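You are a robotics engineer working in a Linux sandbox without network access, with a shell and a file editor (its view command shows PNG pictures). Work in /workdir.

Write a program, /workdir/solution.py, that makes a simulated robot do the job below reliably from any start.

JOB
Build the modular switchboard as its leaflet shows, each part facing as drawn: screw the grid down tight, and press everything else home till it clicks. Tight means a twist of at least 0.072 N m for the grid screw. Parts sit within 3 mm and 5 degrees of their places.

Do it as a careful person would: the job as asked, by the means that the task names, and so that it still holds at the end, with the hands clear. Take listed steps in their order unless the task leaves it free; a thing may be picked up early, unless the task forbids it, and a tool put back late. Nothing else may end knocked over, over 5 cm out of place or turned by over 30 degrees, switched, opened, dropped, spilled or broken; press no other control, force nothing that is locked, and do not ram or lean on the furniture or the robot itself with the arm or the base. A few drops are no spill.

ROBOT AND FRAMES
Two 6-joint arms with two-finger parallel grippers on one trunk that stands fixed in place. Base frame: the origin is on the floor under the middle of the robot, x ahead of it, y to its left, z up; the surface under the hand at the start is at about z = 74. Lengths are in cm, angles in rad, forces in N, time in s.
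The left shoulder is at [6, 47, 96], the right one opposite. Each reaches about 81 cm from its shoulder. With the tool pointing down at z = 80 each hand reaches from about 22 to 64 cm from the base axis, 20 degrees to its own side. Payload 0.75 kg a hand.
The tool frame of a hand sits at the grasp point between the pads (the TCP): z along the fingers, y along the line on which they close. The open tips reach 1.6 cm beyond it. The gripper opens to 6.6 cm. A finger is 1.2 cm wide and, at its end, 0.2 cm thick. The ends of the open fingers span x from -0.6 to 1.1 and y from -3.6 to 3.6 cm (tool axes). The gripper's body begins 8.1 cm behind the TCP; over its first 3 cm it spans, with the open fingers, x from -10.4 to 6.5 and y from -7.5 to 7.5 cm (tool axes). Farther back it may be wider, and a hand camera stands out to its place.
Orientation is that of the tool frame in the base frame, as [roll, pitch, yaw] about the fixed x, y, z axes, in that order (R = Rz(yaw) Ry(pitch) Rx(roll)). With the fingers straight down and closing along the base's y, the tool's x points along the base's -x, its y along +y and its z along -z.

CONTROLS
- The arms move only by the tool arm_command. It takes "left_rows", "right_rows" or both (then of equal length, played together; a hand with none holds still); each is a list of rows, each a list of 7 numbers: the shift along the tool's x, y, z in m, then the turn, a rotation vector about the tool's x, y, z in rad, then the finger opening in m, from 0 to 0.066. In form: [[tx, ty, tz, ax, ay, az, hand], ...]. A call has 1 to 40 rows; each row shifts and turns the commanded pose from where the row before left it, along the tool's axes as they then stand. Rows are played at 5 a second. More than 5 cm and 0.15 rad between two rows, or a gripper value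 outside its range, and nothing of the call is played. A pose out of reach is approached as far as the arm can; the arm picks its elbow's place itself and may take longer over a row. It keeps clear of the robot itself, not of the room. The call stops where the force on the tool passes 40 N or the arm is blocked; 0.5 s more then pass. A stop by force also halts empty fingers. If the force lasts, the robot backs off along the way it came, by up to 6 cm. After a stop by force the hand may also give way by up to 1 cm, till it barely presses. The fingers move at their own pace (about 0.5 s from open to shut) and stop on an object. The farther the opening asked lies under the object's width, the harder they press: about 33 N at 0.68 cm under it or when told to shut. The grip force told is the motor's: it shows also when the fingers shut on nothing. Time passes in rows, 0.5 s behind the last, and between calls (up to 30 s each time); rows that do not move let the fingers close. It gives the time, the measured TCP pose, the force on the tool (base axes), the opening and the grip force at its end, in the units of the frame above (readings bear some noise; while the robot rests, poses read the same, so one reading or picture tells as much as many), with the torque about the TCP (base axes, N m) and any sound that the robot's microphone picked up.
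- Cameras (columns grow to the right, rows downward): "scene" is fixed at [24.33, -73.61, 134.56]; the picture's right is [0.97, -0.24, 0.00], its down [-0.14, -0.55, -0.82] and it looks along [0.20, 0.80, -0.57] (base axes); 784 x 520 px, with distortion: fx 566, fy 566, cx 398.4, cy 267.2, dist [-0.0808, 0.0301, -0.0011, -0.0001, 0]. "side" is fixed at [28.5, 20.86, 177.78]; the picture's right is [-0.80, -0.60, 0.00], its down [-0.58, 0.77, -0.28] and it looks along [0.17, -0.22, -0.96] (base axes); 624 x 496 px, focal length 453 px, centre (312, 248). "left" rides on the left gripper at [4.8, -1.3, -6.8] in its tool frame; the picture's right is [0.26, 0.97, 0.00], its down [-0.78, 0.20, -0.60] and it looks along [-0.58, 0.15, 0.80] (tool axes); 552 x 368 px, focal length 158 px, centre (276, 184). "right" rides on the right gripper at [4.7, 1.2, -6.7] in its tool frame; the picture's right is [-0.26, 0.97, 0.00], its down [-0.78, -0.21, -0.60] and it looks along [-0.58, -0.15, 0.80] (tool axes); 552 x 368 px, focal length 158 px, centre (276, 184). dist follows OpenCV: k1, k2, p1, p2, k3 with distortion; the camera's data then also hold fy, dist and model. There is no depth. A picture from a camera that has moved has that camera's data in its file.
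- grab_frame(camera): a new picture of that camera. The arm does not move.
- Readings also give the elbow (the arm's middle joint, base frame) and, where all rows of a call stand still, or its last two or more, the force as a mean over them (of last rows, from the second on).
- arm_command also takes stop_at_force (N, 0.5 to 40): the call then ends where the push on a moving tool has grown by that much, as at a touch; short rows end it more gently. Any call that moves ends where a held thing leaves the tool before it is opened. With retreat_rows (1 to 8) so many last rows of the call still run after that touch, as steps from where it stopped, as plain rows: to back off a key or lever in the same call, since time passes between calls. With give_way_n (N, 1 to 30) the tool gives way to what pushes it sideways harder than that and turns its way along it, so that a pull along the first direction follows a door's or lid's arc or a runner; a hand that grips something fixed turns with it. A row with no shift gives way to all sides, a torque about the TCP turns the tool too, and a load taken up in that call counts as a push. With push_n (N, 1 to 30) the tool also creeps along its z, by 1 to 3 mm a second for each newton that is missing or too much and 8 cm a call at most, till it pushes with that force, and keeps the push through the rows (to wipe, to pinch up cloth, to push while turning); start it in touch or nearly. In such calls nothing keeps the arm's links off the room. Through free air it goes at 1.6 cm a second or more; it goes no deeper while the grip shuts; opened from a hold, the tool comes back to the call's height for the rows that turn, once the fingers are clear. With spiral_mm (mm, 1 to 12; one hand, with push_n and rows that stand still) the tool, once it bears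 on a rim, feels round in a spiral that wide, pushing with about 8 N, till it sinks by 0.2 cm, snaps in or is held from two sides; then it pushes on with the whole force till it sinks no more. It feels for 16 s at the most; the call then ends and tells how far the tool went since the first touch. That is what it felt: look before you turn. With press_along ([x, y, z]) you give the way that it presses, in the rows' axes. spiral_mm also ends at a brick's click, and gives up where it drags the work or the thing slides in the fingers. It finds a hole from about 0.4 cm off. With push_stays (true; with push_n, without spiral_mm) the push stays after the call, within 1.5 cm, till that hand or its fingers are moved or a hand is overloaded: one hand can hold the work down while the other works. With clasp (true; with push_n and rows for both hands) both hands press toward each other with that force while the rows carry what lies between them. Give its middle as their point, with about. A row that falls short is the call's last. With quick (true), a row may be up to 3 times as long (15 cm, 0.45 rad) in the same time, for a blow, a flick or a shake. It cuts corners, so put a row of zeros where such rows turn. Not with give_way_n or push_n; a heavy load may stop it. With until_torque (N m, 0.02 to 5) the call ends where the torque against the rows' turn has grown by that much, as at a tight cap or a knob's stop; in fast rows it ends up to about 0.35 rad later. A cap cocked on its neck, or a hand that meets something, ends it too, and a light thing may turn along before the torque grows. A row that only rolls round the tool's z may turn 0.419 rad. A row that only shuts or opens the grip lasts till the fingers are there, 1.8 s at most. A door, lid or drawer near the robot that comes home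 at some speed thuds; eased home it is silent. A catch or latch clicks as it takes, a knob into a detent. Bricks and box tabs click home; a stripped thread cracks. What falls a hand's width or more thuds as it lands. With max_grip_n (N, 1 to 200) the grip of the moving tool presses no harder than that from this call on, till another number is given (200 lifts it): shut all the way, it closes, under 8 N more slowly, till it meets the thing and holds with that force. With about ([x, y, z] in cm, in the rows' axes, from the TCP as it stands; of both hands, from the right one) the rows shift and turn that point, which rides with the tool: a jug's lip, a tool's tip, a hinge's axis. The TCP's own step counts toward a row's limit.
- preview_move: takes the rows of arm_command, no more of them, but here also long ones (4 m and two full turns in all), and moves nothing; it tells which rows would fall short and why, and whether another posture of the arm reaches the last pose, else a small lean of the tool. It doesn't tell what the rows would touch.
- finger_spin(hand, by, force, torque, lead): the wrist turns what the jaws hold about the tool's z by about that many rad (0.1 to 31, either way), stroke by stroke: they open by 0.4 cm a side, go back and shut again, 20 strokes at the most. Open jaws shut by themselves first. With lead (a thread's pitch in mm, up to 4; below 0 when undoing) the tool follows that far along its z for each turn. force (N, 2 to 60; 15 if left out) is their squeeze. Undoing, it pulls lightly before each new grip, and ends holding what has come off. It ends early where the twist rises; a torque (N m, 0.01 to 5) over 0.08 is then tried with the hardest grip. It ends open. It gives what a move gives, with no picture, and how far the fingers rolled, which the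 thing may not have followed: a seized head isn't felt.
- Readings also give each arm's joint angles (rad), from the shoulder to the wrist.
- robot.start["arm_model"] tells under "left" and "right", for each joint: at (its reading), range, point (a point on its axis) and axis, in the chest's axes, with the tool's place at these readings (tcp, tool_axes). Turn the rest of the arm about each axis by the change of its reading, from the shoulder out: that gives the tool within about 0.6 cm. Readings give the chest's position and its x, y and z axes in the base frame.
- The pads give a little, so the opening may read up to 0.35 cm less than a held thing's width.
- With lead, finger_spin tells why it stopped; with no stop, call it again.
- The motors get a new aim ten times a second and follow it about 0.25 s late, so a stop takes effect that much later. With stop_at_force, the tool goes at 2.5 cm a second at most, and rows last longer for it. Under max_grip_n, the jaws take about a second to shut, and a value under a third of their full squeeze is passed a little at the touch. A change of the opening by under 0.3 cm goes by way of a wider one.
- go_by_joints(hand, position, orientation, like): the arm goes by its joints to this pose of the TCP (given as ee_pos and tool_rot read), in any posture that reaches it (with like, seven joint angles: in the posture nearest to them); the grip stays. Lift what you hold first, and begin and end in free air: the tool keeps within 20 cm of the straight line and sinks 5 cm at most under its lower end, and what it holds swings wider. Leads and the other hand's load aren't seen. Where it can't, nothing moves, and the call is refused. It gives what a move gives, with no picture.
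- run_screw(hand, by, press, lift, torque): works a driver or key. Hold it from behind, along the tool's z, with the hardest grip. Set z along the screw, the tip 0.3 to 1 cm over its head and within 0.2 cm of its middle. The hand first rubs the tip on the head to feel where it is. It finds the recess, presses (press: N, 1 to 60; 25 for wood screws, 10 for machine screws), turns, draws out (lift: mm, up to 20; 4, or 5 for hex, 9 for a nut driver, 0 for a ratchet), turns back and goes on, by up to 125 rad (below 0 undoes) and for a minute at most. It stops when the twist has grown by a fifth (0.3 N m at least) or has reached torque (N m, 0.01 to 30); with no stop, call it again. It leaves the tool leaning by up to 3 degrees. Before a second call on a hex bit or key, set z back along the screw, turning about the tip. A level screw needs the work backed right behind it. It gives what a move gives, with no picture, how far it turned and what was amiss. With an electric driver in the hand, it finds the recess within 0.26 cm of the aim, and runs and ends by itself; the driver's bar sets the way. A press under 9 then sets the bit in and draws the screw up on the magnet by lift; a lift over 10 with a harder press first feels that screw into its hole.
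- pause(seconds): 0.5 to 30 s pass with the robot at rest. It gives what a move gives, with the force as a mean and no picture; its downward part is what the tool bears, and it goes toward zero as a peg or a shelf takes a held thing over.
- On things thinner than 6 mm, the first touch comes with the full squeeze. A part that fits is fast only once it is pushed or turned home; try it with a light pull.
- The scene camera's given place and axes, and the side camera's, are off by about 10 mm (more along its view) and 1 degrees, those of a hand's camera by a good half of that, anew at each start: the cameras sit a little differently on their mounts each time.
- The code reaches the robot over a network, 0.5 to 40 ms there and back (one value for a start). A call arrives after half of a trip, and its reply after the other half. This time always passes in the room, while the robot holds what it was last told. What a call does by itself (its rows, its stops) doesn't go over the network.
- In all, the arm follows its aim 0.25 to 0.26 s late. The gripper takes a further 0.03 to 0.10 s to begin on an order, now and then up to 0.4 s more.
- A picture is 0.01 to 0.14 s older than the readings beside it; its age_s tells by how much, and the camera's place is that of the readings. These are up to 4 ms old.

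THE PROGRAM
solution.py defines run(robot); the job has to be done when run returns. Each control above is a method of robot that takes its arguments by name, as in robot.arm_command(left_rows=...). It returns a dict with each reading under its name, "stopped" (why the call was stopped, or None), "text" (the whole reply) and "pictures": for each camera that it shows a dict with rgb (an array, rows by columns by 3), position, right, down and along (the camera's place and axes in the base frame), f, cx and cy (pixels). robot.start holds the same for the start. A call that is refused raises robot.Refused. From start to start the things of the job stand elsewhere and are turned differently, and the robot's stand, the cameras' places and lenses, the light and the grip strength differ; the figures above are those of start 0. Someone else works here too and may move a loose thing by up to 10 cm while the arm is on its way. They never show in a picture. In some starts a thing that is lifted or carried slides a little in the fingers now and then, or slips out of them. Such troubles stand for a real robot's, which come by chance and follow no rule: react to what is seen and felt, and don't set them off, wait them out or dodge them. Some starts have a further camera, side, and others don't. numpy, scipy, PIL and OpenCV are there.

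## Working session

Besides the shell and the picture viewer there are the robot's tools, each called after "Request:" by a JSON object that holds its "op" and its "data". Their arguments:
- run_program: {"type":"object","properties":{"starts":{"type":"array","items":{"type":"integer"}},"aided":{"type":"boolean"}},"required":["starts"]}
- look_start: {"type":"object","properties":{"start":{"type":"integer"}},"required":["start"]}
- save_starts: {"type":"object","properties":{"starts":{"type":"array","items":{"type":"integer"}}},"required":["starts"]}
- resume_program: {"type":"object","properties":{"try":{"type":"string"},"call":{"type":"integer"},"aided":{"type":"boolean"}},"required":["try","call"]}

Start 0 reads:
clock: 0.0
left_ee_pos: [28.0, 7.06, 106.25]
left_tool_rot: [3.128, -0.007, 3.138]
left_contact_force: [-0.6, -0.1, 0.5]
left_ft_torque: [-0.05, 0.02, 0.0]
left_width: 6.59
left_grip_force: 0.2
left_joint angles: [1.068, 0.363, 0.0, 1.063, 0.0, 1.731, 1.063]
left_elbow: [13.81, 32.79, 121.9]
right_ee_pos: [36.7, -19.83, 103.05]
right_tool_rot: [-3.131, -0.011, -3.138]
right_contact_force: [-0.4, 0.9, -0.4]
right_ft_torque: [-0.05, 0.0, 0.0]
right_width: 6.59
right_grip_force: 0.0
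right_joint angles: [0.724, 0.183, 0.0, 1.433, 0.0, 1.539, 0.721]
right_elbow: [14.49, -39.49, 124.39]
chest position: [0.0, -0.01, 95.98]
chest axes: [[1.0, 0.0, 0.0], [0.0, 1.0, 0.0], [0.0, 0.0, 1.0]]
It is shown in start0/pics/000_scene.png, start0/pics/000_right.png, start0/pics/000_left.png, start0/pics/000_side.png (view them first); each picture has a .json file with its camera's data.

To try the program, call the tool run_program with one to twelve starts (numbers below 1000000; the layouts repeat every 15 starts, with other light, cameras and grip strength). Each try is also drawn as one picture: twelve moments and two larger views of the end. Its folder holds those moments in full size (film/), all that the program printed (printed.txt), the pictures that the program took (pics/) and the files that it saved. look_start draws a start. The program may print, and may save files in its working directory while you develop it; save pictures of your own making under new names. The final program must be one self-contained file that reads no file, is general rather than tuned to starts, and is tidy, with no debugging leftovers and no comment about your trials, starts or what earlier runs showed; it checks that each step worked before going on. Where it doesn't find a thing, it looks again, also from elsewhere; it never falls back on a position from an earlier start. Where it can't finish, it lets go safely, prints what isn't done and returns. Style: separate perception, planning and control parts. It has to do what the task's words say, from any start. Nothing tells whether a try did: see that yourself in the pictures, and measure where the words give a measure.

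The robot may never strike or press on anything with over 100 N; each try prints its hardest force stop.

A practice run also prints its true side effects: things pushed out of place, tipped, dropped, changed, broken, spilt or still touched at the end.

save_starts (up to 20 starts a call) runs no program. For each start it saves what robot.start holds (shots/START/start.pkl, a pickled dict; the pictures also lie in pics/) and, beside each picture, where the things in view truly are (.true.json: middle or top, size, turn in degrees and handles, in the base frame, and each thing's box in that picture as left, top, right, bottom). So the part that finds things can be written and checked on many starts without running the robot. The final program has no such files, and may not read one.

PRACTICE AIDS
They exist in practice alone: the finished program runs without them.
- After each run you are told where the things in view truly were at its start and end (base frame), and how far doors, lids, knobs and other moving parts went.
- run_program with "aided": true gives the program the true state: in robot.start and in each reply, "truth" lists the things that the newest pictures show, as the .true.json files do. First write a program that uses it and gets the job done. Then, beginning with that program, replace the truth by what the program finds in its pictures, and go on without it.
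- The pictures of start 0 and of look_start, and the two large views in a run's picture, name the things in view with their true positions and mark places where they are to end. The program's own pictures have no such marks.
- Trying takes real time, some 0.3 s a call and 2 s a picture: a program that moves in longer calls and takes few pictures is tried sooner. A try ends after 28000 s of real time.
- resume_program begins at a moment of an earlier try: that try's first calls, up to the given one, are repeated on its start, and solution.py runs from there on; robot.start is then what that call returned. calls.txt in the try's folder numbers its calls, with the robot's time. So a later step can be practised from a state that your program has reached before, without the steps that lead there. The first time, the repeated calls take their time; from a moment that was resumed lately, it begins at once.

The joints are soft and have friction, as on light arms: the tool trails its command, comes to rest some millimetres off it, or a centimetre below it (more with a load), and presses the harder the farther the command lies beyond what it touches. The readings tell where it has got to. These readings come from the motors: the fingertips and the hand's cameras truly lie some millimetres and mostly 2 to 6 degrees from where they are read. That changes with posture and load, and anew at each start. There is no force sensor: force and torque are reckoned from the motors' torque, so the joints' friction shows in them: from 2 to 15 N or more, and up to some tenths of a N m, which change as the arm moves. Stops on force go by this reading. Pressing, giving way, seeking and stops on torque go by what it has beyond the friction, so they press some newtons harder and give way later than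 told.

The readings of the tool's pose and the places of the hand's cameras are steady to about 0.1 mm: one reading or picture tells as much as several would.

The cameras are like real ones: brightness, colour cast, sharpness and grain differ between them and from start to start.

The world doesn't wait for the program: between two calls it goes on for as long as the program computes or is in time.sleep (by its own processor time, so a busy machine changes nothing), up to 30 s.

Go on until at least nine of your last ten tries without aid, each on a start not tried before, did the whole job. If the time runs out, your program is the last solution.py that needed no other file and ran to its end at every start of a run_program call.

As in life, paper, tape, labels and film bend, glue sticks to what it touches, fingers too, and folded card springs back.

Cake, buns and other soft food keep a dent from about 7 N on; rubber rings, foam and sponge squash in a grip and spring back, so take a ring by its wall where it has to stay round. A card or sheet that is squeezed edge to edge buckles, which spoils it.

```bash
cd /workdir; ls -laR . | head -50; for f in start0/pics/*.json; do echo $f; cat $f; echo; done; nproc; free -g; python3 -V
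```

```text
.:
total 16
drwxr-xr-x  4 agent agent 4096 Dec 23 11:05 .
drwxr-xr-x 22 root  root  4096 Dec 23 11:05 ..
drwxr-xr-x  2 agent agent 4096 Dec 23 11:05 pics
drwxr-xr-x  3 agent agent 4096 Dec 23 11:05 start0

./pics:
total 8
drwxr-xr-x 2 agent agent 4096 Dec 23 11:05 .
drwxr-xr-x 4 agent agent 4096 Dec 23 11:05 ..

./start0:
total 12
drwxr-xr-x 3 agent agent 4096 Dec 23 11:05 .
drwxr-xr-x 4 agent agent 4096 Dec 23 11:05 ..
drwxr-xr-x 2 agent agent 4096 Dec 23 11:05 pics

./start0/pics:
total 1676
drwxr-xr-x 2 agent agent   4096 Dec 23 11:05 .
drwxr-xr-x 3 agent agent   4096 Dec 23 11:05 ..
-rw-r--r-- 1 agent agent    193 Jan  1  1970 000_left.json
-rw-r--r-- 1 agent agent 270376 Jan  1  1970 000_left.png
-rw-r--r-- 1 agent agent    198 Jan  1  1970 000_right.json
-rw-r--r-- 1 agent agent 341619 Jan  1  1970 000_right.png
-rw-r--r-- 1 agent agent    276 Jan  1  1970 000_scene.json
-rw-r--r-- 1 agent agent 567644 Jan  1  1970 000_scene.png
-rw-r--r-- 1 agent agent    195 Jan  1  1970 000_side.json
-rw-r--r-- 1 agent agent 503343 Jan  1  1970 000_side.png
start0/pics/000_left.json
{"position": [23.35, 5.73, 113.12], "right": [-0.2508, 0.9679, 0.0166], "down": [0.7809, 0.1922, 0.5943], "along": [0.572, 0.162, -0.8041], "f": 157.9, "cx": 276.0, "cy": 184.0, "age_s": 0.038}
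start0/pics/000_right.json
{"position": [32.2, -18.48, 109.65], "right": [0.2542, 0.9671, -0.0116], "down": [0.7824, -0.1986, 0.5902], "along": [0.5685, -0.1591, -0.8072], "f": 157.9, "cx": 276.0, "cy": 184.0, "age_s": 0.035}
start0/pics/000_scene.json
{"position": [24.33, -73.61, 134.56], "right": [0.9707, -0.2404, 0.0], "down": [-0.1369, -0.5528, -0.822], "along": [0.1976, 0.7979, -0.5695], "f": 566.0, "cx": 398.4, "cy": 267.2, "fy": 566.0, "dist": [-0.0808, 0.0301, -0.0011, -0.0001, 0], "model": "radial", "age_s": 0.096}
start0/pics/000_side.json
{"position": [28.5, 20.86, 177.78], "right": [-0.7968, -0.6043, 0.0], "down": [-0.5807, 0.7657, -0.2766], "along": [0.1671, -0.2204, -0.961], "f": 452.9, "cx": 312.0, "cy": 248.0, "age_s": 0.078}
2
               total        used        free      shared  buff/cache   available
Mem:               3           0           3           0           0           3
Swap:              0           0           0
Python 3.13.15
```

View /workdir/start0/pics/000_scene.png

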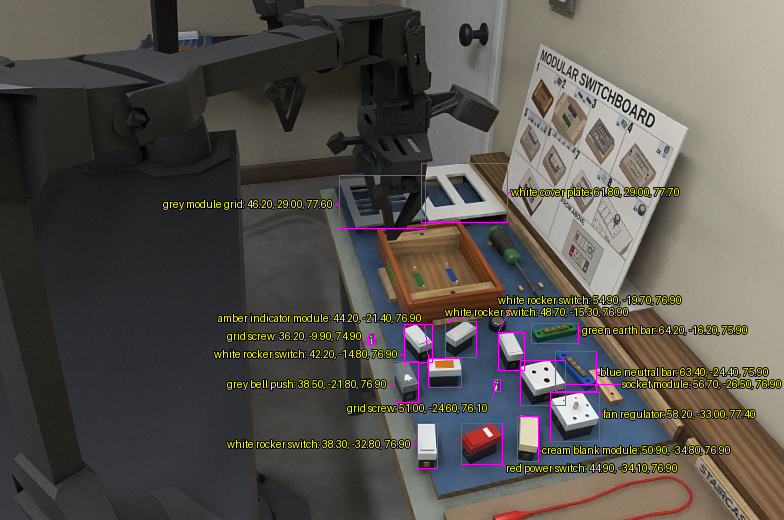

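View /workdir/start0/pics/000_right.png

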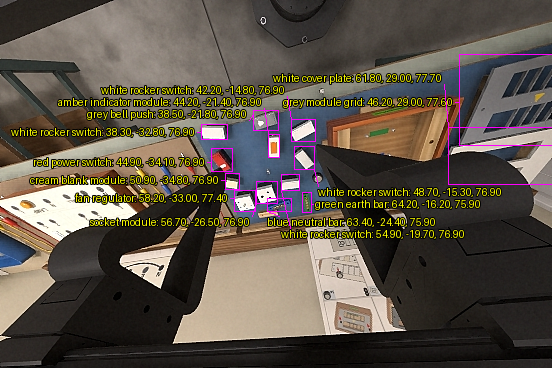

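View /workdir/start0/pics/000_left.png

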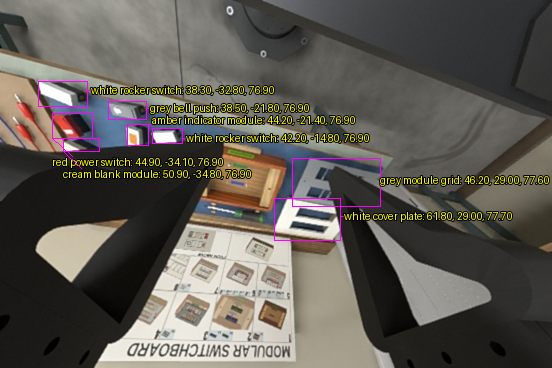

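View /workdir/start0/pics/000_side.png

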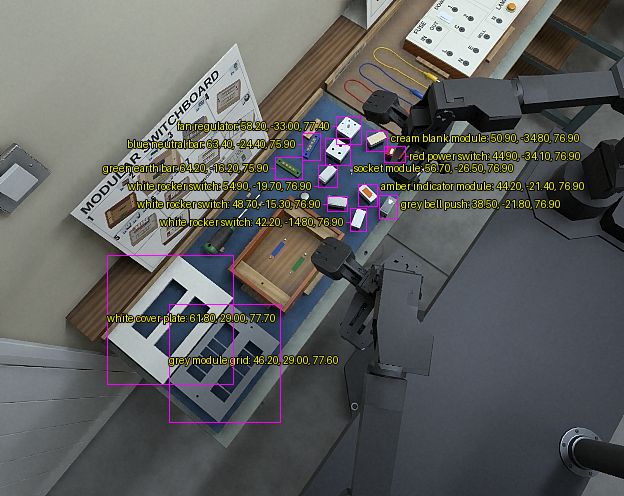

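Request:
{"op": "save_starts", "data": {"starts": [0,1,2,3,4,5,6,7,8,9,10,11,12,13,14,15,16,17,18,19]}}

```text
shots/0: start.pkl, pics/000_scene.true.json, pics/000_right.true.json, pics/000_left.true.json, pics/000_side.true.json
shots/1: start.pkl, pics/000_scene.true.json, pics/000_right.true.json, pics/000_left.true.json, pics/000_side.true.json
shots/2: start.pkl, pics/000_scene.true.json, pics/000_right.true.json, pics/000_left.true.json, pics/000_side.true.json
shots/3: start.pkl, pics/000_scene.true.json, pics/000_right.true.json, pics/000_left.true.json, pics/000_side.true.json
shots/4: start.pkl, pics/000_scene.true.json, pics/000_right.true.json, pics/000_left.true.json, pics/000_side.true.json
shots/5: start.pkl, pics/000_scene.true.json, pics/000_right.true.json, pics/000_left.true.json, pics/000_side.true.json
shots/6: start.pkl, pics/000_scene.true.json, pics/000_right.true.json, pics/000_left.true.json, pics/000_side.true.json
shots/7: start.pkl, pics/000_scene.true.json, pics/000_right.true.json, pics/000_left.true.json, pics/000_side.true.json
shots/8: start.pkl, pics/000_scene.true.json, pics/000_right.true.json, pics/000_left.true.json, pics/000_side.true.json
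shots/9: start.pkl, pics/000_scene.true.json, pics/000_right.true.json, pics/000_left.true.json, pics/000_side.true.json
shots/10: start.pkl, pics/000_scene.true.json, pics/000_right.true.json, pics/000_left.true.json, pics/000_side.true.json
shots/11: start.pkl, pics/000_scene.true.json, pics/000_right.true.json, pics/000_left.true.json, pics/000_side.true.json
shots/12: start.pkl, pics/000_scene.true.json, pics/000_right.true.json, pics/000_left.true.json, pics/000_side.true.json
shots/13: start.pkl, pics/000_scene.true.json, pics/000_right.true.json, pics/000_left.true.json, pics/000_side.true.json
shots/14: start.pkl, pics/000_scene.true.json, pics/000_right.true.json, pics/000_left.true.json, pics/000_side.true.json
shots/15: start.pkl, pics/000_scene.true.json, pics/000_right.true.json, pics/000_left.true.json, pics/000_side.true.json
shots/16: start.pkl, pics/000_scene.true.json, pics/000_right.true.json, pics/000_left.true.json, pics/000_side.true.json
shots/17: start.pkl, pics/000_scene.true.json, pics/000_right.true.json, pics/000_left.true.json, pics/000_side.true.json
shots/18: start.pkl, pics/000_scene.true.json, pics/000_right.true.json, pics/000_left.true.json, pics/000_side.true.json
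shots/19: start.pkl, pics/000_scene.true.json, pics/000_right.true.json, pics/000_left.true.json, pics/000_side.true.json
```

```bash
cd /workdir; ls -R shots/0 shots/1; cat shots/0/pics/000_scene.true.json; echo; python3 -c "
import pickle
d=pickle.load(open('shots/0/start.pkl','rb'))
for k,v in d.items():
    if k=='pictures':
        for c,p in v.items(): print(c,{a:(b if a!='rgb' else b.shape) for a,b in p.items()})
    else: print(k,repr(v))
"; pip list 2>/dev/null; which gcc g++ cc clang
```

```text
shots/0:
pics
start.pkl

shots/0/pics:
000_left.json
000_left.png
000_left.true.json
000_right.json
000_right.png
000_right.true.json
000_scene.json
000_scene.png
000_scene.true.json
000_side.json
000_side.png
000_side.true.json

shots/1:
pics
start.pkl

shots/1/pics:
000_left.json
000_left.png
000_left.true.json
000_right.json
000_right.png
000_right.true.json
000_scene.json
000_scene.png
000_scene.true.json
000_side.json
000_side.png
000_side.true.json
{"time_s": 0.0, "things": [{"name": "grey module grid", "centre": [46.2, 29.0, 77.6], "size": [20.5, 14.0, 0.5], "yaw": -90.0, "tilt": 0, "foot_top_z": [77.4, 77.9], "box": [339, 175, 425, 228]}, {"name": "blue neutral bar", "centre": [63.4, -24.4, 75.9], "size": [7.0, 1.8, 1.5], "yaw": 100.0, "tilt": 0, "foot_top_z": [75.2, 76.6], "box": [555, 351, 596, 391]}, {"name": "green earth bar", "centre": [64.2, -16.2, 75.9], "size": [7.0, 1.8, 1.5], "yaw": 2.0, "tilt": 0, "foot_top_z": [75.2, 76.6], "box": [531, 323, 578, 343]}, {"name": "grid screw", "centre": [36.2, -9.9, 74.9], "size": [0.9, 0.9, 1.8], "yaw": 55.0, "tilt": 0, "foot_top_z": [74.0, 75.8], "box": [368, 333, 374, 344]}, {"name": "grid screw", "centre": [51.0, -24.6, 76.1], "size": [0.9, 0.9, 1.8], "yaw": -160.0, "tilt": 0, "foot_top_z": [75.2, 77.0], "box":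 [494, 379, 500, 391]}, {"name": "amber indicator module", "centre": [44.2, -21.4, 76.9], "size": [2.2, 4.5, 3.5], "yaw": 79.0, "tilt": 0, "foot_top_z": [75.2, 78.7], "box": [428, 358, 461, 387]}, {"name": "white rocker switch", "centre": [48.7, -15.3, 76.9], "size": [2.2, 4.5, 3.5], "yaw": -62.0, "tilt": 0, "foot_top_z": [75.2, 78.7], "box": [445, 321, 476, 357]}, {"name": "white rocker switch", "centre": [42.2, -14.8, 76.9], "size": [2.2, 4.5, 3.5], "yaw": -164.0, "tilt": 0, "foot_top_z": [75.2, 78.7], "box": [404, 324, 432, 362]}, {"name": "white rocker switch", "centre": [38.3, -32.8, 76.9], "size": [2.2, 4.5, 3.5], "yaw": 166.0, "tilt": 0, "foot_top_z": [75.2, 78.7], "box": [417, 423, 437, 468]}, {"name": "fan regulator", "centre": [58.2, -33.0, 77.4], "size": [4.5, 4.5, 4.5], "yaw": -90.0, "tilt": 0, "foot_top_z": [75.2, 79.7], "box": [550, 392, 599, 441]}, {"name": "red power switch", "centre": [44.9, -34.1, 76.9], "size": [2.2, 4.5, 3.5], "yaw": 104.0, "tilt": 0, "foot_top_z": [75.2, 78.7], "box": [461, 423, 502, 464]}, {"name": "socket module", "centre": [56.7, -26.5, 76.9], "size": [4.5, 4.5, 3.5], "yaw": -178.0, "tilt": 0, "foot_top_z": [75.2, 78.7], "box": [520, 360, 565, 405]}, {"name": "cream blank module", "centre": [50.9, -34.8, 76.9], "size": [2.2, 4.5, 3.5], "yaw": 155.0, "tilt": 0, "foot_top_z": [75.2, 78.7], "box": [517, 416, 538, 461]}, {"name": "white rocker switch", "centre": [54.9, -19.7, 76.9], "size": [2.2, 4.5, 3.5], "yaw": -4.0, "tilt": 0, "foot_top_z": [75.2, 78.7], "box": [498, 332, 524, 370]}, {"name": "grey bell push", "centre": [38.5, -21.8, 76.9], "size": [2.2, 4.5, 3.5], "yaw": 4.0, "tilt": 0, "foot_top_z": [75.2, 78.7], "box": [393, 361, 418, 402]}, {"name": "white cover plate", "centre": [61.8, 29.0, 77.7], "size": [23.2, 16.4, 0.7],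 "yaw": -90.0, "tilt": 0, "foot_top_z": [77.4, 78.1], "box": [421, 163, 507, 222]}]}
stopped None
text 'clock: 0.0\nleft_ee_pos: [28.0, 7.06, 106.25]\nleft_tool_rot: [3.128, -0.007, 3.138]\nleft_contact_force: [-0.6, -0.1, 0.5]\nleft_ft_torque: [-0.05, 0.02, 0.0]\nleft_width: 6.59\nleft_grip_force: 0.2\nleft_joint angles: [1.068, 0.363, 0.0, 1.063, 0.0, 1.731, 1.063]\nleft_elbow: [13.81, 32.79, 121.9]\nright_ee_pos: [36.7, -19.83, 103.05]\nright_tool_rot: [-3.131, -0.011, -3.138]\nright_contact_force: [-0.4, 0.9, -0.4]\nright_ft_torque: [-0.05, 0.0, 0.0]\nright_width: 6.59\nright_grip_force: 0.0\nright_joint angles: [0.724, 0.183, 0.0, 1.433, 0.0, 1.539, 0.721]\nright_elbow: [14.49, -39.49, 124.39]\nchest position: [0.0, -0.01, 95.98]\nchest axes: [[1.0, 0.0, 0.0], [0.0, 1.0, 0.0], [0.0, 0.0, 1.0]]'
clock 0.0
left_ee_pos [28.0, 7.06, 106.25]
left_tool_rot [3.128, -0.007, 3.138]
left_contact_force [-0.6, -0.1, 0.5]
left_ft_torque [-0.05, 0.02, 0.0]
left_width 6.59
left_grip_force 0.2
left_joint angles [1.068, 0.363, 0.0, 1.063, 0.0, 1.731, 1.063]
left_elbow [13.81, 32.79, 121.9]
right_ee_pos [36.7, -19.83, 103.05]
right_tool_rot [-3.131, -0.011, -3.138]
right_contact_force [-0.4, 0.9, -0.4]
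right_ft_torque [-0.05, 0.0, 0.0]
right_width 6.59
right_grip_force 0.0
right_joint angles [0.724, 0.183, 0.0, 1.433, 0.0, 1.539, 0.721]
right_elbow [14.49, -39.49, 124.39]
chest position [0.0, -0.01, 95.98]
chest axes [[1.0, 0.0, 0.0], [0.0, 1.0, 0.0], [0.0, 0.0, 1.0]]
scene {'position': array([ 24.33, -73.61, 134.56]), 'right': array([ 0.9707, -0.2404,  0.    ]), 'down': array([-0.1369, -0.5528, -0.822 ]), 'along': array([ 0.1976,  0.7979, -0.5695]), 'f': 566.0, 'cx': 398.4, 'cy': 267.2, 'fy': 566.0, 'dist': array([-0.0808,  0.0301, -0.0011, -0.0001,  0.    ]), 'model': 'radial', 'age_s': 0.096, 'rgb': (520, 784, 3)}
right {'position': array([ 32.2 , -18.48, 109.65]), 'right': array([ 0.2542,  0.9671, -0.0116]), 'down': array([ 0.7824, -0.1986,  0.5902]), 'along': array([ 0.5685, -0.1591, -0.8072]), 'f': 157.9, 'cx': 276.0, 'cy': 184.0, 'age_s': 0.035, 'rgb': (368, 552, 3)}
left {'position': array([ 23.35,   5.73, 113.12]), 'right': array([-0.2508,  0.9679,  0.0166]), 'down': array([0.7809, 0.1922, 0.5943]), 'along': array([ 0.572 ,  0.162 , -0.8041]), 'f': 157.9, 'cx': 276.0, 'cy': 184.0, 'age_s': 0.038, 'rgb': (368, 552, 3)}
side {'position': array([ 28.5 ,  20.86, 177.78]), 'right': array([-0.7968, -0.6043,  0.    ]), 'down': array([-0.5807,  0.7657, -0.2766]), 'along': array([ 0.1671, -0.2204, -0.961 ]), 'f': 452.9, 'cx': 312.0, 'cy': 248.0, 'age_s': 0.078, 'rgb': (496, 624, 3)}
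arm_model {'left': {'at': [1.06779, 0.36338, 0.0, 1.06308, 0.0, 1.73137, 1.06291], 'range': [[-3.05433, 3.05433], [-1.81514, 1.22173], [0.0, 0.0], [0.03491, 3.10669], [-3.05433, 3.05433], [-1.8326, 2.19911], [-3.05433, 3.05433]], 'point': [[6.0, 47.0, -4.8], [6.0, 47.0, 0.0], [6.0, 47.0, 0.0], [13.82, 32.78, 25.92], [23.37, 15.44, 28.8], [28.14, 6.77, 30.23], [28.05, 6.92, 19.76]], 'axis': [[0.0, 0.0, -1.0], [0.8761, 0.4821, 0.0], [0.0, 0.0, 0.0], [0.8761, 0.4821, 0.0], [-0.4771, 0.867, -0.1437], [0.8761, 0.4821, 0.0], [0.0079, -0.0143, 0.9999]], 'slides': [False, False, False, False, False, False, False], 'tcp': [27.99, 7.05, 10.26], 'tool_axes': [[-1.0, 0.0041, 0.0072], [0.0042, 0.9999, 0.0143], [-0.0071, 0.0143, -0.9999]]}, 'right': {'at': [0.72431, 0.18361, 0.0, 1.43361, 0.00035, 1.54008, 0.72065], 'range': [[-3.05433, 3.05433], [-1.81514, 1.22173], [0.0, 0.0], [0.03491, 3.10669], [-3.05433, 3.05433], [-1.8326, 2.19911], [-3.05433, 3.05433]], 'point': [[6.0, -47.0, -4.81], [6.0, -47.0, 0.0], [6.0, -47.0, 0.0], [14.49, -39.49, 28.41], [29.45, -26.25, 27.48], [36.93, -19.63, 27.02], [36.81, -19.74, 16.54]], 'axis': [[0.0, 0.0, 1.0], [-0.6626, 0.749, 0.0], [0.0, 0.0, 0.0], [-0.6626, 0.749, 0.0], [0.7482, 0.6619, -0.0464], [-0.6626, 0.749, 0.0003], [-0.012, -0.0101, -0.9999]], 'slides': [False, False, False, False, False, False, False], 'tcp': [36.7, -19.84, 7.04], 'tool_axes': [[-0.9999, -0.0028, 0.0112], [-0.003, 0.9999, -0.0101], [-0.0112, -0.0101, -0.9999]]}}which: no gcc in (/usr/local/sbin:/usr/local/bin:/usr/sbin:/usr/bin:/sbin:/bin)
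which: no g++ in (/usr/local/sbin:/usr/local/bin:/usr/sbin:/usr/bin:/sbin:/bin)
which: no cc in (/usr/local/sbin:/usr/local/bin:/usr/sbin:/usr/bin:/sbin:/bin)
which: no clang in (/usr/local/sbin:/usr/local/bin:/usr/sbin:/usr/bin:/sbin:/bin)
```

View /workdir/shots/0/pics/000_scene.png

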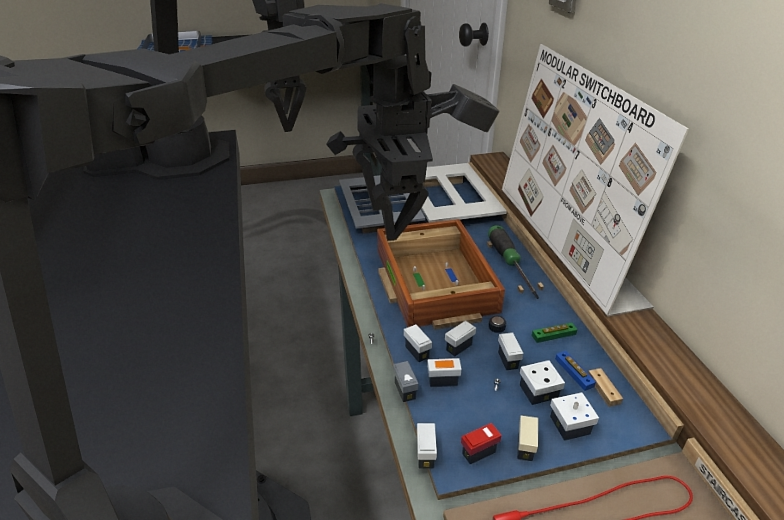

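```bash
cd /workdir; python3 -c "
import numpy, scipy, cv2, PIL; print(numpy.__version__, scipy.__version__, cv2.__version__, PIL.__version__)
"; python3 -c "import matplotlib; print(matplotlib.__version__)"; python3 -c "import torch"; python3 -c "import numba"; python3 -c "import sklearn"
mkdir -p v; python3 -c "
from PIL import Image
import json,glob
for g in range(4):
    W=Image.new('RGB',(784*2,520*2))
    for i in range(4):
        s=g*4+i
        im=Image.open(f'shots/{s}/pics/000_scene.png'); print(s,im.size)
        W.paste(im,((i%2)*784,(i//2)*520))
    W.save(f'v/sc{g}.png')
for s in range(20):
    print('---',s, [f.split('_')[-1] for f in glob.glob(f'shots/{s}/pics/*.png')])
    seen={}
    for f in glob.glob(f'shots/{s}/pics/*.true.json'):
        for t in json.load(open(f))['things']:
            seen[(t['name'],tuple(t['centre']))]=t
    if s<6 or s==15:
      for k,t in sorted(seen.items()): print({a:b for a,b in t.items() if a!='box'})
"
```

```text
2.3.5 1.16.1 4.12.0 12.3.0
0 (784, 520)
1 (784, 520)
2 (784, 520)
3 (784, 520)
4 (784, 520)
5 (784, 520)
6 (784, 520)
7 (784, 520)
8 (784, 520)
9 (784, 520)
10 (784, 520)
11 (784, 520)
12 (784, 520)
13 (784, 520)
14 (784, 520)
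15 (784, 520)
--- 0 ['scene.png', 'left.png', 'right.png', 'side.png']
{'name': 'amber indicator module', 'centre': [44.2, -21.4, 76.9], 'size': [2.2, 4.5, 3.5], 'yaw': 79.0, 'tilt': 0, 'foot_top_z': [75.2, 78.7]}
{'name': 'blue neutral bar', 'centre': [63.4, -24.4, 75.9], 'size': [7.0, 1.8, 1.5], 'yaw': 100.0, 'tilt': 0, 'foot_top_z': [75.2, 76.6]}
{'name': 'cream blank module', 'centre': [50.9, -34.8, 76.9], 'size': [2.2, 4.5, 3.5], 'yaw': 155.0, 'tilt': 0, 'foot_top_z': [75.2, 78.7]}
{'name': 'fan regulator', 'centre': [58.2, -33.0, 77.4], 'size': [4.5, 4.5, 4.5], 'yaw': -90.0, 'tilt': 0, 'foot_top_z': [75.2, 79.7]}
{'name': 'green earth bar', 'centre': [64.2, -16.2, 75.9], 'size': [7.0, 1.8, 1.5], 'yaw': 2.0, 'tilt': 0, 'foot_top_z': [75.2, 76.6]}
{'name': 'grey bell push', 'centre': [38.5, -21.8, 76.9], 'size': [2.2, 4.5, 3.5], 'yaw': 4.0, 'tilt': 0, 'foot_top_z': [75.2, 78.7]}
{'name': 'grey module grid', 'centre': [46.2, 29.0, 77.6], 'size': [20.5, 14.0, 0.5], 'yaw': -90.0, 'tilt': 0, 'foot_top_z': [77.4, 77.9]}
{'name': 'grid screw', 'centre': [36.2, -9.9, 74.9], 'size': [0.9, 0.9, 1.8], 'yaw': 55.0, 'tilt': 0, 'foot_top_z': [74.0, 75.8]}
{'name': 'grid screw', 'centre': [51.0, -24.6, 76.1], 'size': [0.9, 0.9, 1.8], 'yaw': -160.0, 'tilt': 0, 'foot_top_z': [75.2, 77.0]}
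{'name': 'red power switch', 'centre': [44.9, -34.1, 76.9], 'size': [2.2, 4.5, 3.5], 'yaw': 104.0, 'tilt': 0, 'foot_top_z': [75.2, 78.7]}
{'name': 'socket module', 'centre': [56.7, -26.5, 76.9], 'size': [4.5, 4.5, 3.5], 'yaw': -178.0, 'tilt': 0, 'foot_top_z': [75.2, 78.7]}
{'name': 'white cover plate', 'centre': [61.8, 29.0, 77.7], 'size': [23.2, 16.4, 0.7], 'yaw': -90.0, 'tilt': 0, 'foot_top_z': [77.4, 78.1]}
{'name': 'white rocker switch', 'centre': [38.3, -32.8, 76.9], 'size': [2.2, 4.5, 3.5], 'yaw': 166.0, 'tilt': 0, 'foot_top_z': [75.2, 78.7]}
{'name': 'white rocker switch', 'centre': [42.2, -14.8, 76.9], 'size': [2.2, 4.5, 3.5], 'yaw': -164.0, 'tilt': 0, 'foot_top_z': [75.2, 78.7]}
{'name': 'white rocker switch', 'centre': [48.7, -15.3, 76.9], 'size': [2.2, 4.5, 3.5], 'yaw': -62.0, 'tilt': 0, 'foot_top_z': [75.2, 78.7]}
{'name': 'white rocker switch', 'centre': [54.9, -19.7, 76.9], 'size': [2.2, 4.5, 3.5], 'yaw': -4.0, 'tilt': 0, 'foot_top_z': [75.2, 78.7]}
--- 1 ['scene.png', 'left.png', 'right.png', 'side.png']
{'name': 'amber indicator module', 'centre': [36.4, -33.0, 76.9], 'size': [2.2, 4.5, 3.5], 'yaw': 134.0, 'tilt': 0, 'foot_top_z': [75.2, 78.7]}
{'name': 'blue neutral bar', 'centre': [52.2, -18.5, 75.9], 'size': [7.0, 1.8, 1.5], 'yaw': -90.0, 'tilt': 0, 'foot_top_z': [75.2, 76.6]}
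{'name': 'cream blank module', 'centre': [29.3, -36.9, 76.9], 'size': [2.2, 4.5, 3.5], 'yaw': 103.0, 'tilt': 0, 'foot_top_z': [75.2, 78.7]}
{'name': 'fan regulator', 'centre': [51.6, -26.8, 77.4], 'size': [4.5, 4.5, 4.5], 'yaw': -89.0, 'tilt': 0, 'foot_top_z': [75.2, 79.7]}
{'name': 'green earth bar', 'centre': [57.2, -18.5, 75.9], 'size': [7.0, 1.8, 1.5], 'yaw': -90.0, 'tilt': 0, 'foot_top_z': [75.2, 76.6]}
{'name': 'grey bell push', 'centre': [33.8, -22.0, 76.9], 'size': [2.2, 4.5, 3.5], 'yaw': 25.0, 'tilt': 0, 'foot_top_z': [75.2, 78.7]}
{'name': 'grey module grid', 'centre': [36.2, 29.0, 77.6], 'size': [20.5, 14.0, 0.5], 'yaw': -90.0, 'tilt': 0, 'foot_top_z': [77.4, 77.9]}
{'name': 'grid screw', 'centre': [46.6, -26.8, 76.1], 'size': [0.9, 0.9, 1.8], 'yaw': 159.0, 'tilt': 0, 'foot_top_z': [75.2, 77.0]}
{'name': 'grid screw', 'centre': [54.9, -10.8, 76.1], 'size': [0.9, 0.9, 1.8], 'yaw': 31.0, 'tilt': 0, 'foot_top_z': [75.2, 77.0]}
{'name': 'red power switch', 'centre': [32.5, -27.4, 76.9], 'size': [2.2, 4.5, 3.5], 'yaw': -90.0, 'tilt': 0, 'foot_top_z': [75.2, 78.7]}
{'name': 'socket module', 'centre': [42.3, -20.7, 76.9], 'size': [4.5, 4.5, 3.5], 'yaw': -10.0, 'tilt': 0, 'foot_top_z': [75.2, 78.7]}
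{'name': 'white cover plate', 'centre': [51.8, 29.0, 77.7], 'size': [23.2, 16.4, 0.7], 'yaw': -90.0, 'tilt': 0, 'foot_top_z': [77.4, 78.1]}
{'name': 'white rocker switch', 'centre': [26.7, -6.2, 75.7], 'size': [2.2, 4.5, 3.5], 'yaw': -2.0, 'tilt': 0, 'foot_top_z': [74.0, 77.5]}
{'name': 'white rocker switch', 'centre': [30.6, -13.4, 76.9], 'size': [2.2, 4.5, 3.5], 'yaw': -138.0, 'tilt': 0, 'foot_top_z': [75.2, 78.7]}
{'name': 'white rocker switch', 'centre': [40.0, -27.4, 76.9], 'size': [2.2, 4.5, 3.5], 'yaw': -90.0, 'tilt': 0, 'foot_top_z': [75.2, 78.7]}
{'name': 'white rocker switch', 'centre': [43.4, -14.3, 76.9], 'size': [2.2, 4.5, 3.5], 'yaw': -132.0, 'tilt': 0, 'foot_top_z': [75.2, 78.7]}
--- 2 ['scene.png', 'left.png', 'right.png', 'side.png']
{'name': 'amber indicator module', 'centre': [29.7, -4.2, 76.9], 'size': [2.2, 4.5, 3.5], 'yaw': 1.0, 'tilt': 0, 'foot_top_z': [75.2, 78.7]}
{'name': 'blue neutral bar', 'centre': [49.0, -8.7, 75.9], 'size': [7.0, 1.8, 1.5], 'yaw': -26.0, 'tilt': 0, 'foot_top_z': [75.2, 76.6]}
{'name': 'cream blank module', 'centre': [35.8, -31.4, 76.9], 'size': [2.2, 4.5, 3.5], 'yaw': -138.0, 'tilt': 0, 'foot_top_z': [75.2, 78.7]}
{'name': 'fan regulator', 'centre': [39.5, -15.4, 77.4], 'size': [4.5, 4.5, 4.5], 'yaw': 30.0, 'tilt': 0, 'foot_top_z': [75.2, 79.7]}
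{'name': 'green earth bar', 'centre': [57.2, -13.5, 75.9], 'size': [7.0, 1.8, 1.5], 'yaw': -90.0, 'tilt': 0, 'foot_top_z': [75.2, 76.6]}
{'name': 'grey bell push', 'centre': [28.5, 17.0, 76.9], 'size': [2.2, 4.5, 3.5], 'yaw': 129.0, 'tilt': 0, 'foot_top_z': [75.2, 78.7]}
{'name': 'grey module grid', 'centre': [36.2, 34.0, 77.6], 'size': [20.5, 14.0, 0.5], 'yaw': -90.0, 'tilt': 0, 'foot_top_z': [77.4, 77.9]}
{'name': 'grid screw', 'centre': [51.7, -27.5, 76.1], 'size': [0.9, 0.9, 1.8], 'yaw': 11.0, 'tilt': 0, 'foot_top_z': [75.2, 77.0]}
{'name': 'grid screw', 'centre': [55.9, -4.9, 76.1], 'size': [0.9, 0.9, 1.8], 'yaw': -17.0, 'tilt': 0, 'foot_top_z': [75.2, 77.0]}
{'name': 'red power switch', 'centre': [32.5, -22.4, 76.9], 'size': [2.2, 4.5, 3.5], 'yaw': -90.0, 'tilt': 0, 'foot_top_z': [75.2, 78.7]}
{'name': 'socket module', 'centre': [31.2, -16.7, 76.9], 'size': [4.5, 4.5, 3.5], 'yaw': -55.0, 'tilt': 0, 'foot_top_z': [75.2, 78.7]}
{'name': 'white cover plate', 'centre': [51.8, 34.0, 77.7], 'size': [23.2, 16.4, 0.7], 'yaw': -90.0, 'tilt': 0, 'foot_top_z': [77.4, 78.1]}
{'name': 'white rocker switch', 'centre': [30.1, -30.6, 76.9], 'size': [2.2, 4.5, 3.5], 'yaw': -177.0, 'tilt': 0, 'foot_top_z': [75.2, 78.7]}
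{'name': 'white rocker switch', 'centre': [38.6, -23.8, 76.9], 'size': [2.2, 4.5, 3.5], 'yaw': -100.0, 'tilt': 0, 'foot_top_z': [75.2, 78.7]}
{'name': 'white rocker switch', 'centre': [38.8, -8.3, 76.9], 'size': [2.2, 4.5, 3.5], 'yaw': 104.0, 'tilt': 0, 'foot_top_z': [75.2, 78.7]}
{'name': 'white rocker switch', 'centre': [46.8, -15.8, 76.9], 'size': [2.2, 4.5, 3.5], 'yaw': 17.0, 'tilt': 0, 'foot_top_z': [75.2, 78.7]}
--- 3 ['scene.png', 'left.png', 'right.png', 'side.png']
{'name': 'amber indicator module', 'centre': [34.9, -19.5, 76.9], 'size': [2.2, 4.5, 3.5], 'yaw': -159.0, 'tilt': 0, 'foot_top_z': [75.2, 78.7]}
{'name': 'blue neutral bar', 'centre': [33.5, 0.5, 75.9], 'size': [7.0, 1.8, 1.5], 'yaw': -97.0, 'tilt': 0, 'foot_top_z': [75.2, 76.6]}
{'name': 'cream blank module', 'centre': [46.1, -37.3, 76.9], 'size': [2.2, 4.5, 3.5], 'yaw': 116.0, 'tilt': 0, 'foot_top_z': [75.2, 78.7]}
{'name': 'fan regulator', 'centre': [54.1, -32.8, 77.4], 'size': [4.5, 4.5, 4.5], 'yaw': -177.0, 'tilt': 0, 'foot_top_z': [75.2, 79.7]}
{'name': 'green earth bar', 'centre': [62.2, -18.5, 75.9], 'size': [7.0, 1.8, 1.5], 'yaw': -90.0, 'tilt': 0, 'foot_top_z': [75.2, 76.6]}
{'name': 'grey bell push', 'centre': [35.4, -26.6, 76.9], 'size': [2.2, 4.5, 3.5], 'yaw': -112.0, 'tilt': 0, 'foot_top_z': [75.2, 78.7]}
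{'name': 'grey module grid', 'centre': [41.2, 29.0, 77.6], 'size': [20.5, 14.0, 0.5], 'yaw': -90.0, 'tilt': 0, 'foot_top_z': [77.4, 77.9]}
{'name': 'grid screw', 'centre': [44.7, -27.7, 76.1], 'size': [0.9, 0.9, 1.8], 'yaw': 43.0, 'tilt': 0, 'foot_top_z': [75.2, 77.0]}
{'name': 'grid screw', 'centre': [61.9, -38.3, 76.1], 'size': [0.9, 0.9, 1.8], 'yaw': -48.0, 'tilt': 0, 'foot_top_z': [75.2, 77.0]}
{'name': 'red power switch', 'centre': [39.8, -15.9, 76.9], 'size': [2.2, 4.5, 3.5], 'yaw': -7.0, 'tilt': 0, 'foot_top_z': [75.2, 78.7]}
{'name': 'socket module', 'centre': [53.2, -25.5, 76.9], 'size': [4.5, 4.5, 3.5], 'yaw': -90.0, 'tilt': 0, 'foot_top_z': [75.2, 78.7]}
{'name': 'white cover plate', 'centre': [56.8, 29.0, 77.7], 'size': [23.2, 16.4, 0.7], 'yaw': -90.0, 'tilt': 0, 'foot_top_z': [77.4, 78.1]}
{'name': 'white rocker switch', 'centre': [37.5, -33.6, 76.9], 'size': [2.2, 4.5, 3.5], 'yaw': -90.0, 'tilt': 0, 'foot_top_z': [75.2, 78.7]}
{'name': 'white rocker switch', 'centre': [47.9, -14.8, 76.9], 'size': [2.2, 4.5, 3.5], 'yaw': -163.0, 'tilt': 0, 'foot_top_z': [75.2, 78.7]}
{'name': 'white rocker switch', 'centre': [57.2, -18.7, 76.9], 'size': [2.2, 4.5, 3.5], 'yaw': -156.0, 'tilt': 0, 'foot_top_z': [75.2, 78.7]}
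{'name': 'white rocker switch', 'centre': [57.5, -11.7, 76.9], 'size': [2.2, 4.5, 3.5], 'yaw': -68.0, 'tilt': 0, 'foot_top_z': [75.2, 78.7]}
--- 4 ['scene.png', 'left.png', 'right.png', 'side.png']
{'name': 'amber indicator module', 'centre': [42.1, -14.2, 76.9], 'size': [2.2, 4.5, 3.5], 'yaw': 93.0, 'tilt': 0, 'foot_top_z': [75.2, 78.7]}
{'name': 'blue neutral bar', 'centre': [54.1, -9.3, 75.9], 'size': [7.0, 1.8, 1.5], 'yaw': 136.0, 'tilt': 0, 'foot_top_z': [75.2, 76.6]}
{'name': 'cream blank module', 'centre': [41.5, -26.6, 76.9], 'size': [2.2, 4.5, 3.5], 'yaw': -74.0, 'tilt': 0, 'foot_top_z': [75.2, 78.7]}
{'name': 'fan regulator', 'centre': [48.2, -28.0, 77.4], 'size': [4.5, 4.5, 4.5], 'yaw': -90.0, 'tilt': 0, 'foot_top_z': [75.2, 79.7]}
{'name': 'green earth bar', 'centre': [58.6, -23.3, 75.9], 'size': [7.0, 1.8, 1.5], 'yaw': -91.0, 'tilt': 0, 'foot_top_z': [75.2, 76.6]}
{'name': 'grey bell push', 'centre': [32.5, -16.2, 76.9], 'size': [2.2, 4.5, 3.5], 'yaw': -90.0, 'tilt': 0, 'foot_top_z': [75.2, 78.7]}
{'name': 'grey module grid', 'centre': [36.2, 34.0, 77.6], 'size': [20.5, 14.0, 0.5], 'yaw': -90.0, 'tilt': 0, 'foot_top_z': [77.4, 77.9]}
{'name': 'grid screw', 'centre': [52.5, -17.4, 76.1], 'size': [0.9, 0.9, 1.8], 'yaw': -160.0, 'tilt': 0, 'foot_top_z': [75.2, 77.0]}
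{'name': 'grid screw', 'centre': [58.1, -32.1, 76.1], 'size': [0.9, 0.9, 1.8], 'yaw': 111.0, 'tilt': 0, 'foot_top_z': [75.2, 77.0]}
{'name': 'red power switch', 'centre': [32.5, -22.4, 76.9], 'size': [2.2, 4.5, 3.5], 'yaw': -90.0, 'tilt': 0, 'foot_top_z': [75.2, 78.7]}
{'name': 'socket module', 'centre': [48.2, -20.5, 76.9], 'size': [4.5, 4.5, 3.5], 'yaw': -90.0, 'tilt': 0, 'foot_top_z': [75.2, 78.7]}
{'name': 'white cover plate', 'centre': [51.8, 34.0, 77.7], 'size': [23.2, 16.4, 0.7], 'yaw': -90.0, 'tilt': 0, 'foot_top_z': [77.4, 78.1]}
{'name': 'white rocker switch', 'centre': [29.9, -27.6, 76.9], 'size': [2.2, 4.5, 3.5], 'yaw': -125.0, 'tilt': 0, 'foot_top_z': [75.2, 78.7]}
{'name': 'white rocker switch', 'centre': [32.5, -10.0, 76.9], 'size': [2.2, 4.5, 3.5], 'yaw': -90.0, 'tilt': 0, 'foot_top_z': [75.2, 78.7]}
{'name': 'white rocker switch', 'centre': [40.0, -22.4, 76.9], 'size': [2.2, 4.5, 3.5], 'yaw': -90.0, 'tilt': 0, 'foot_top_z': [75.2, 78.7]}
{'name': 'white rocker switch', 'centre': [40.0, -10.0, 76.9], 'size': [2.2, 4.5, 3.5], 'yaw': -90.0, 'tilt': 0, 'foot_top_z': [75.2, 78.7]}
--- 5 ['scene.png', 'left.png', 'right.png', 'side.png']
{'name': 'amber indicator module', 'centre': [43.7, -11.8, 76.9], 'size': [2.2, 4.5, 3.5], 'yaw': -166.0, 'tilt': 0, 'foot_top_z': [75.2, 78.7]}
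{'name': 'blue neutral bar', 'centre': [49.8, -8.9, 75.9], 'size': [7.0, 1.8, 1.5], 'yaw': -54.0, 'tilt': 0, 'foot_top_z': [75.2, 76.6]}
{'name': 'cream blank module', 'centre': [40.0, -28.6, 76.9], 'size': [2.2, 4.5, 3.5], 'yaw': -90.0, 'tilt': 0, 'foot_top_z': [75.2, 78.7]}
{'name': 'fan regulator', 'centre': [48.2, -28.0, 77.4], 'size': [4.5, 4.5, 4.5], 'yaw': -90.0, 'tilt': 0, 'foot_top_z': [75.2, 79.7]}
{'name': 'green earth bar', 'centre': [57.2, -13.5, 75.9], 'size': [7.0, 1.8, 1.5], 'yaw': -90.0, 'tilt': 0, 'foot_top_z': [75.2, 76.6]}
{'name': 'grey bell push', 'centre': [28.5, 5.1, 76.9], 'size': [2.2, 4.5, 3.5], 'yaw': -176.0, 'tilt': 0, 'foot_top_z': [75.2, 78.7]}
{'name': 'grey module grid', 'centre': [36.2, 34.0, 77.6], 'size': [20.5, 14.0, 0.5], 'yaw': -90.0, 'tilt': 0, 'foot_top_z': [77.4, 77.9]}
{'name': 'grid screw', 'centre': [53.4, -22.3, 76.1], 'size': [0.9, 0.9, 1.8], 'yaw': 45.0, 'tilt': 0, 'foot_top_z': [75.2, 77.0]}
{'name': 'grid screw', 'centre': [56.4, -7.3, 76.1], 'size': [0.9, 0.9, 1.8], 'yaw': 125.0, 'tilt': 0, 'foot_top_z': [75.2, 77.0]}
{'name': 'red power switch', 'centre': [36.5, -15.6, 76.9], 'size': [2.2, 4.5, 3.5], 'yaw': 12.0, 'tilt': 0, 'foot_top_z': [75.2, 78.7]}
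{'name': 'socket module', 'centre': [45.2, -22.2, 76.9], 'size': [4.5, 4.5, 3.5], 'yaw': -90.0, 'tilt': 0, 'foot_top_z': [75.2, 78.7]}
{'name': 'white cover plate', 'centre': [51.8, 34.0, 77.7], 'size': [23.2, 16.4, 0.7], 'yaw': -90.0, 'tilt': 0, 'foot_top_z': [77.4, 78.1]}
{'name': 'white rocker switch', 'centre': [26.9, -3.1, 75.7], 'size': [2.2, 4.5, 3.5], 'yaw': -179.0, 'tilt': 0, 'foot_top_z': [74.0, 77.5]}
{'name': 'white rocker switch', 'centre': [30.6, -13.7, 76.9], 'size': [2.2, 4.5, 3.5], 'yaw': -137.0, 'tilt': 0, 'foot_top_z': [75.2, 78.7]}
{'name': 'white rocker switch', 'centre': [32.5, -28.6, 76.9], 'size': [2.2, 4.5, 3.5], 'yaw': -90.0, 'tilt': 0, 'foot_top_z': [75.2, 78.7]}
{'name': 'white rocker switch', 'centre': [39.2, -22.5, 76.9], 'size': [2.2, 4.5, 3.5], 'yaw': -156.0, 'tilt': 0, 'foot_top_z': [75.2, 78.7]}
--- 6 ['scene.png', 'left.png', 'right.png', 'side.png']
--- 7 ['scene.png', 'left.png', 'right.png', 'side.png']
--- 8 ['scene.png', 'left.png', 'right.png', 'side.png']
--- 9 ['scene.png', 'left.png', 'right.png', 'side.png']
--- 10 ['scene.png', 'left.png', 'right.png', 'side.png']
--- 11 ['scene.png', 'left.png', 'right.png', 'side.png']
--- 12 ['scene.png', 'left.png', 'right.png', 'side.png']
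--- 13 ['scene.png', 'left.png', 'right.png', 'side.png']
--- 14 ['scene.png', 'left.png', 'right.png', 'side.png']
--- 15 ['scene.png', 'left.png', 'right.png', 'side.png']
{'name': 'amber indicator module', 'centre': [44.2, -21.4, 76.9], 'size': [2.2, 4.5, 3.5], 'yaw': 79.0, 'tilt': 0, 'foot_top_z': [75.2, 78.7]}
{'name': 'blue neutral bar', 'centre': [63.4, -24.4, 75.9], 'size': [7.0, 1.8, 1.5], 'yaw': 100.0, 'tilt': 0, 'foot_top_z': [75.2, 76.6]}
{'name': 'cream blank module', 'centre': [50.9, -34.8, 76.9], 'size': [2.2, 4.5, 3.5], 'yaw': 155.0, 'tilt': 0, 'foot_top_z': [75.2, 78.7]}
{'name': 'fan regulator', 'centre': [58.2, -33.0, 77.4], 'size': [4.5, 4.5, 4.5], 'yaw': -90.0, 'tilt': 0, 'foot_top_z': [75.2, 79.7]}
{'name': 'green earth bar', 'centre': [64.2, -16.2, 75.9], 'size': [7.0, 1.8, 1.5], 'yaw': 2.0, 'tilt': 0, 'foot_top_z': [75.2, 76.6]}
{'name': 'grey bell push', 'centre': [38.5, -21.8, 76.9], 'size': [2.2, 4.5, 3.5], 'yaw': 4.0, 'tilt': 0, 'foot_top_z': [75.2, 78.7]}
{'name': 'grey module grid', 'centre': [46.2, 29.0, 77.6], 'size': [20.5, 14.0, 0.5], 'yaw': -90.0, 'tilt': 0, 'foot_top_z': [77.4, 77.9]}
{'name': 'grid screw', 'centre': [36.2, -9.9, 74.9], 'size': [0.9, 0.9, 1.8], 'yaw': 55.0, 'tilt': 0, 'foot_top_z': [74.0, 75.8]}
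{'name': 'grid screw', 'centre': [51.0, -24.6, 76.1], 'size': [0.9, 0.9, 1.8], 'yaw': -160.0, 'tilt': 0, 'foot_top_z': [75.2, 77.0]}
{'name': 'red power switch', 'centre': [44.9, -34.1, 76.9], 'size': [2.2, 4.5, 3.5], 'yaw': 104.0, 'tilt': 0, 'foot_top_z': [75.2, 78.7]}
{'name': 'socket module', 'centre': [56.7, -26.5, 76.9], 'size': [4.5, 4.5, 3.5], 'yaw': -178.0, 'tilt': 0, 'foot_top_z': [75.2, 78.7]}
{'name': 'white cover plate', 'centre': [61.8, 29.0, 77.7], 'size': [23.2, 16.4, 0.7], 'yaw': -90.0, 'tilt': 0, 'foot_top_z': [77.4, 78.1]}
{'name': 'white rocker switch', 'centre': [38.3, -32.8, 76.9], 'size': [2.2, 4.5, 3.5], 'yaw': 166.0, 'tilt': 0, 'foot_top_z': [75.2, 78.7]}
{'name': 'white rocker switch', 'centre': [42.2, -14.8, 76.9], 'size': [2.2, 4.5, 3.5], 'yaw': -164.0, 'tilt': 0, 'foot_top_z': [75.2, 78.7]}
{'name': 'white rocker switch', 'centre': [48.7, -15.3, 76.9], 'size': [2.2, 4.5, 3.5], 'yaw': -62.0, 'tilt': 0, 'foot_top_z': [75.2, 78.7]}
{'name': 'white rocker switch', 'centre': [54.9, -19.7, 76.9], 'size': [2.2, 4.5, 3.5], 'yaw': -4.0, 'tilt': 0, 'foot_top_z': [75.2, 78.7]}
--- 16 ['scene.png', 'left.png', 'right.png', 'side.png']
--- 17 ['scene.png', 'left.png', 'right.png', 'side.png']
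--- 18 ['scene.png', 'left.png', 'right.png', 'side.png']
--- 19 ['scene.png', 'left.png', 'right.png', 'side.png']Traceback (most recent call last):
  File "<string>", line 1, in <module>
    import matplotlib; print(matplotlib.__version__)
    ^^^^^^^^^^^^^^^^^
ModuleNotFoundError: No module named 'matplotlib'
Traceback (most recent call last):
  File "<string>", line 1, in <module>
    import torch
ModuleNotFoundError: No module named 'torch'
Traceback (most recent call last):
  File "<string>", line 1, in <module>
    import numba
ModuleNotFoundError: No module named 'numba'
Traceback (most recent call last):
  File "<string>", line 1, in <module>
    import sklearn
ModuleNotFoundError: No module named 'sklearn'
```

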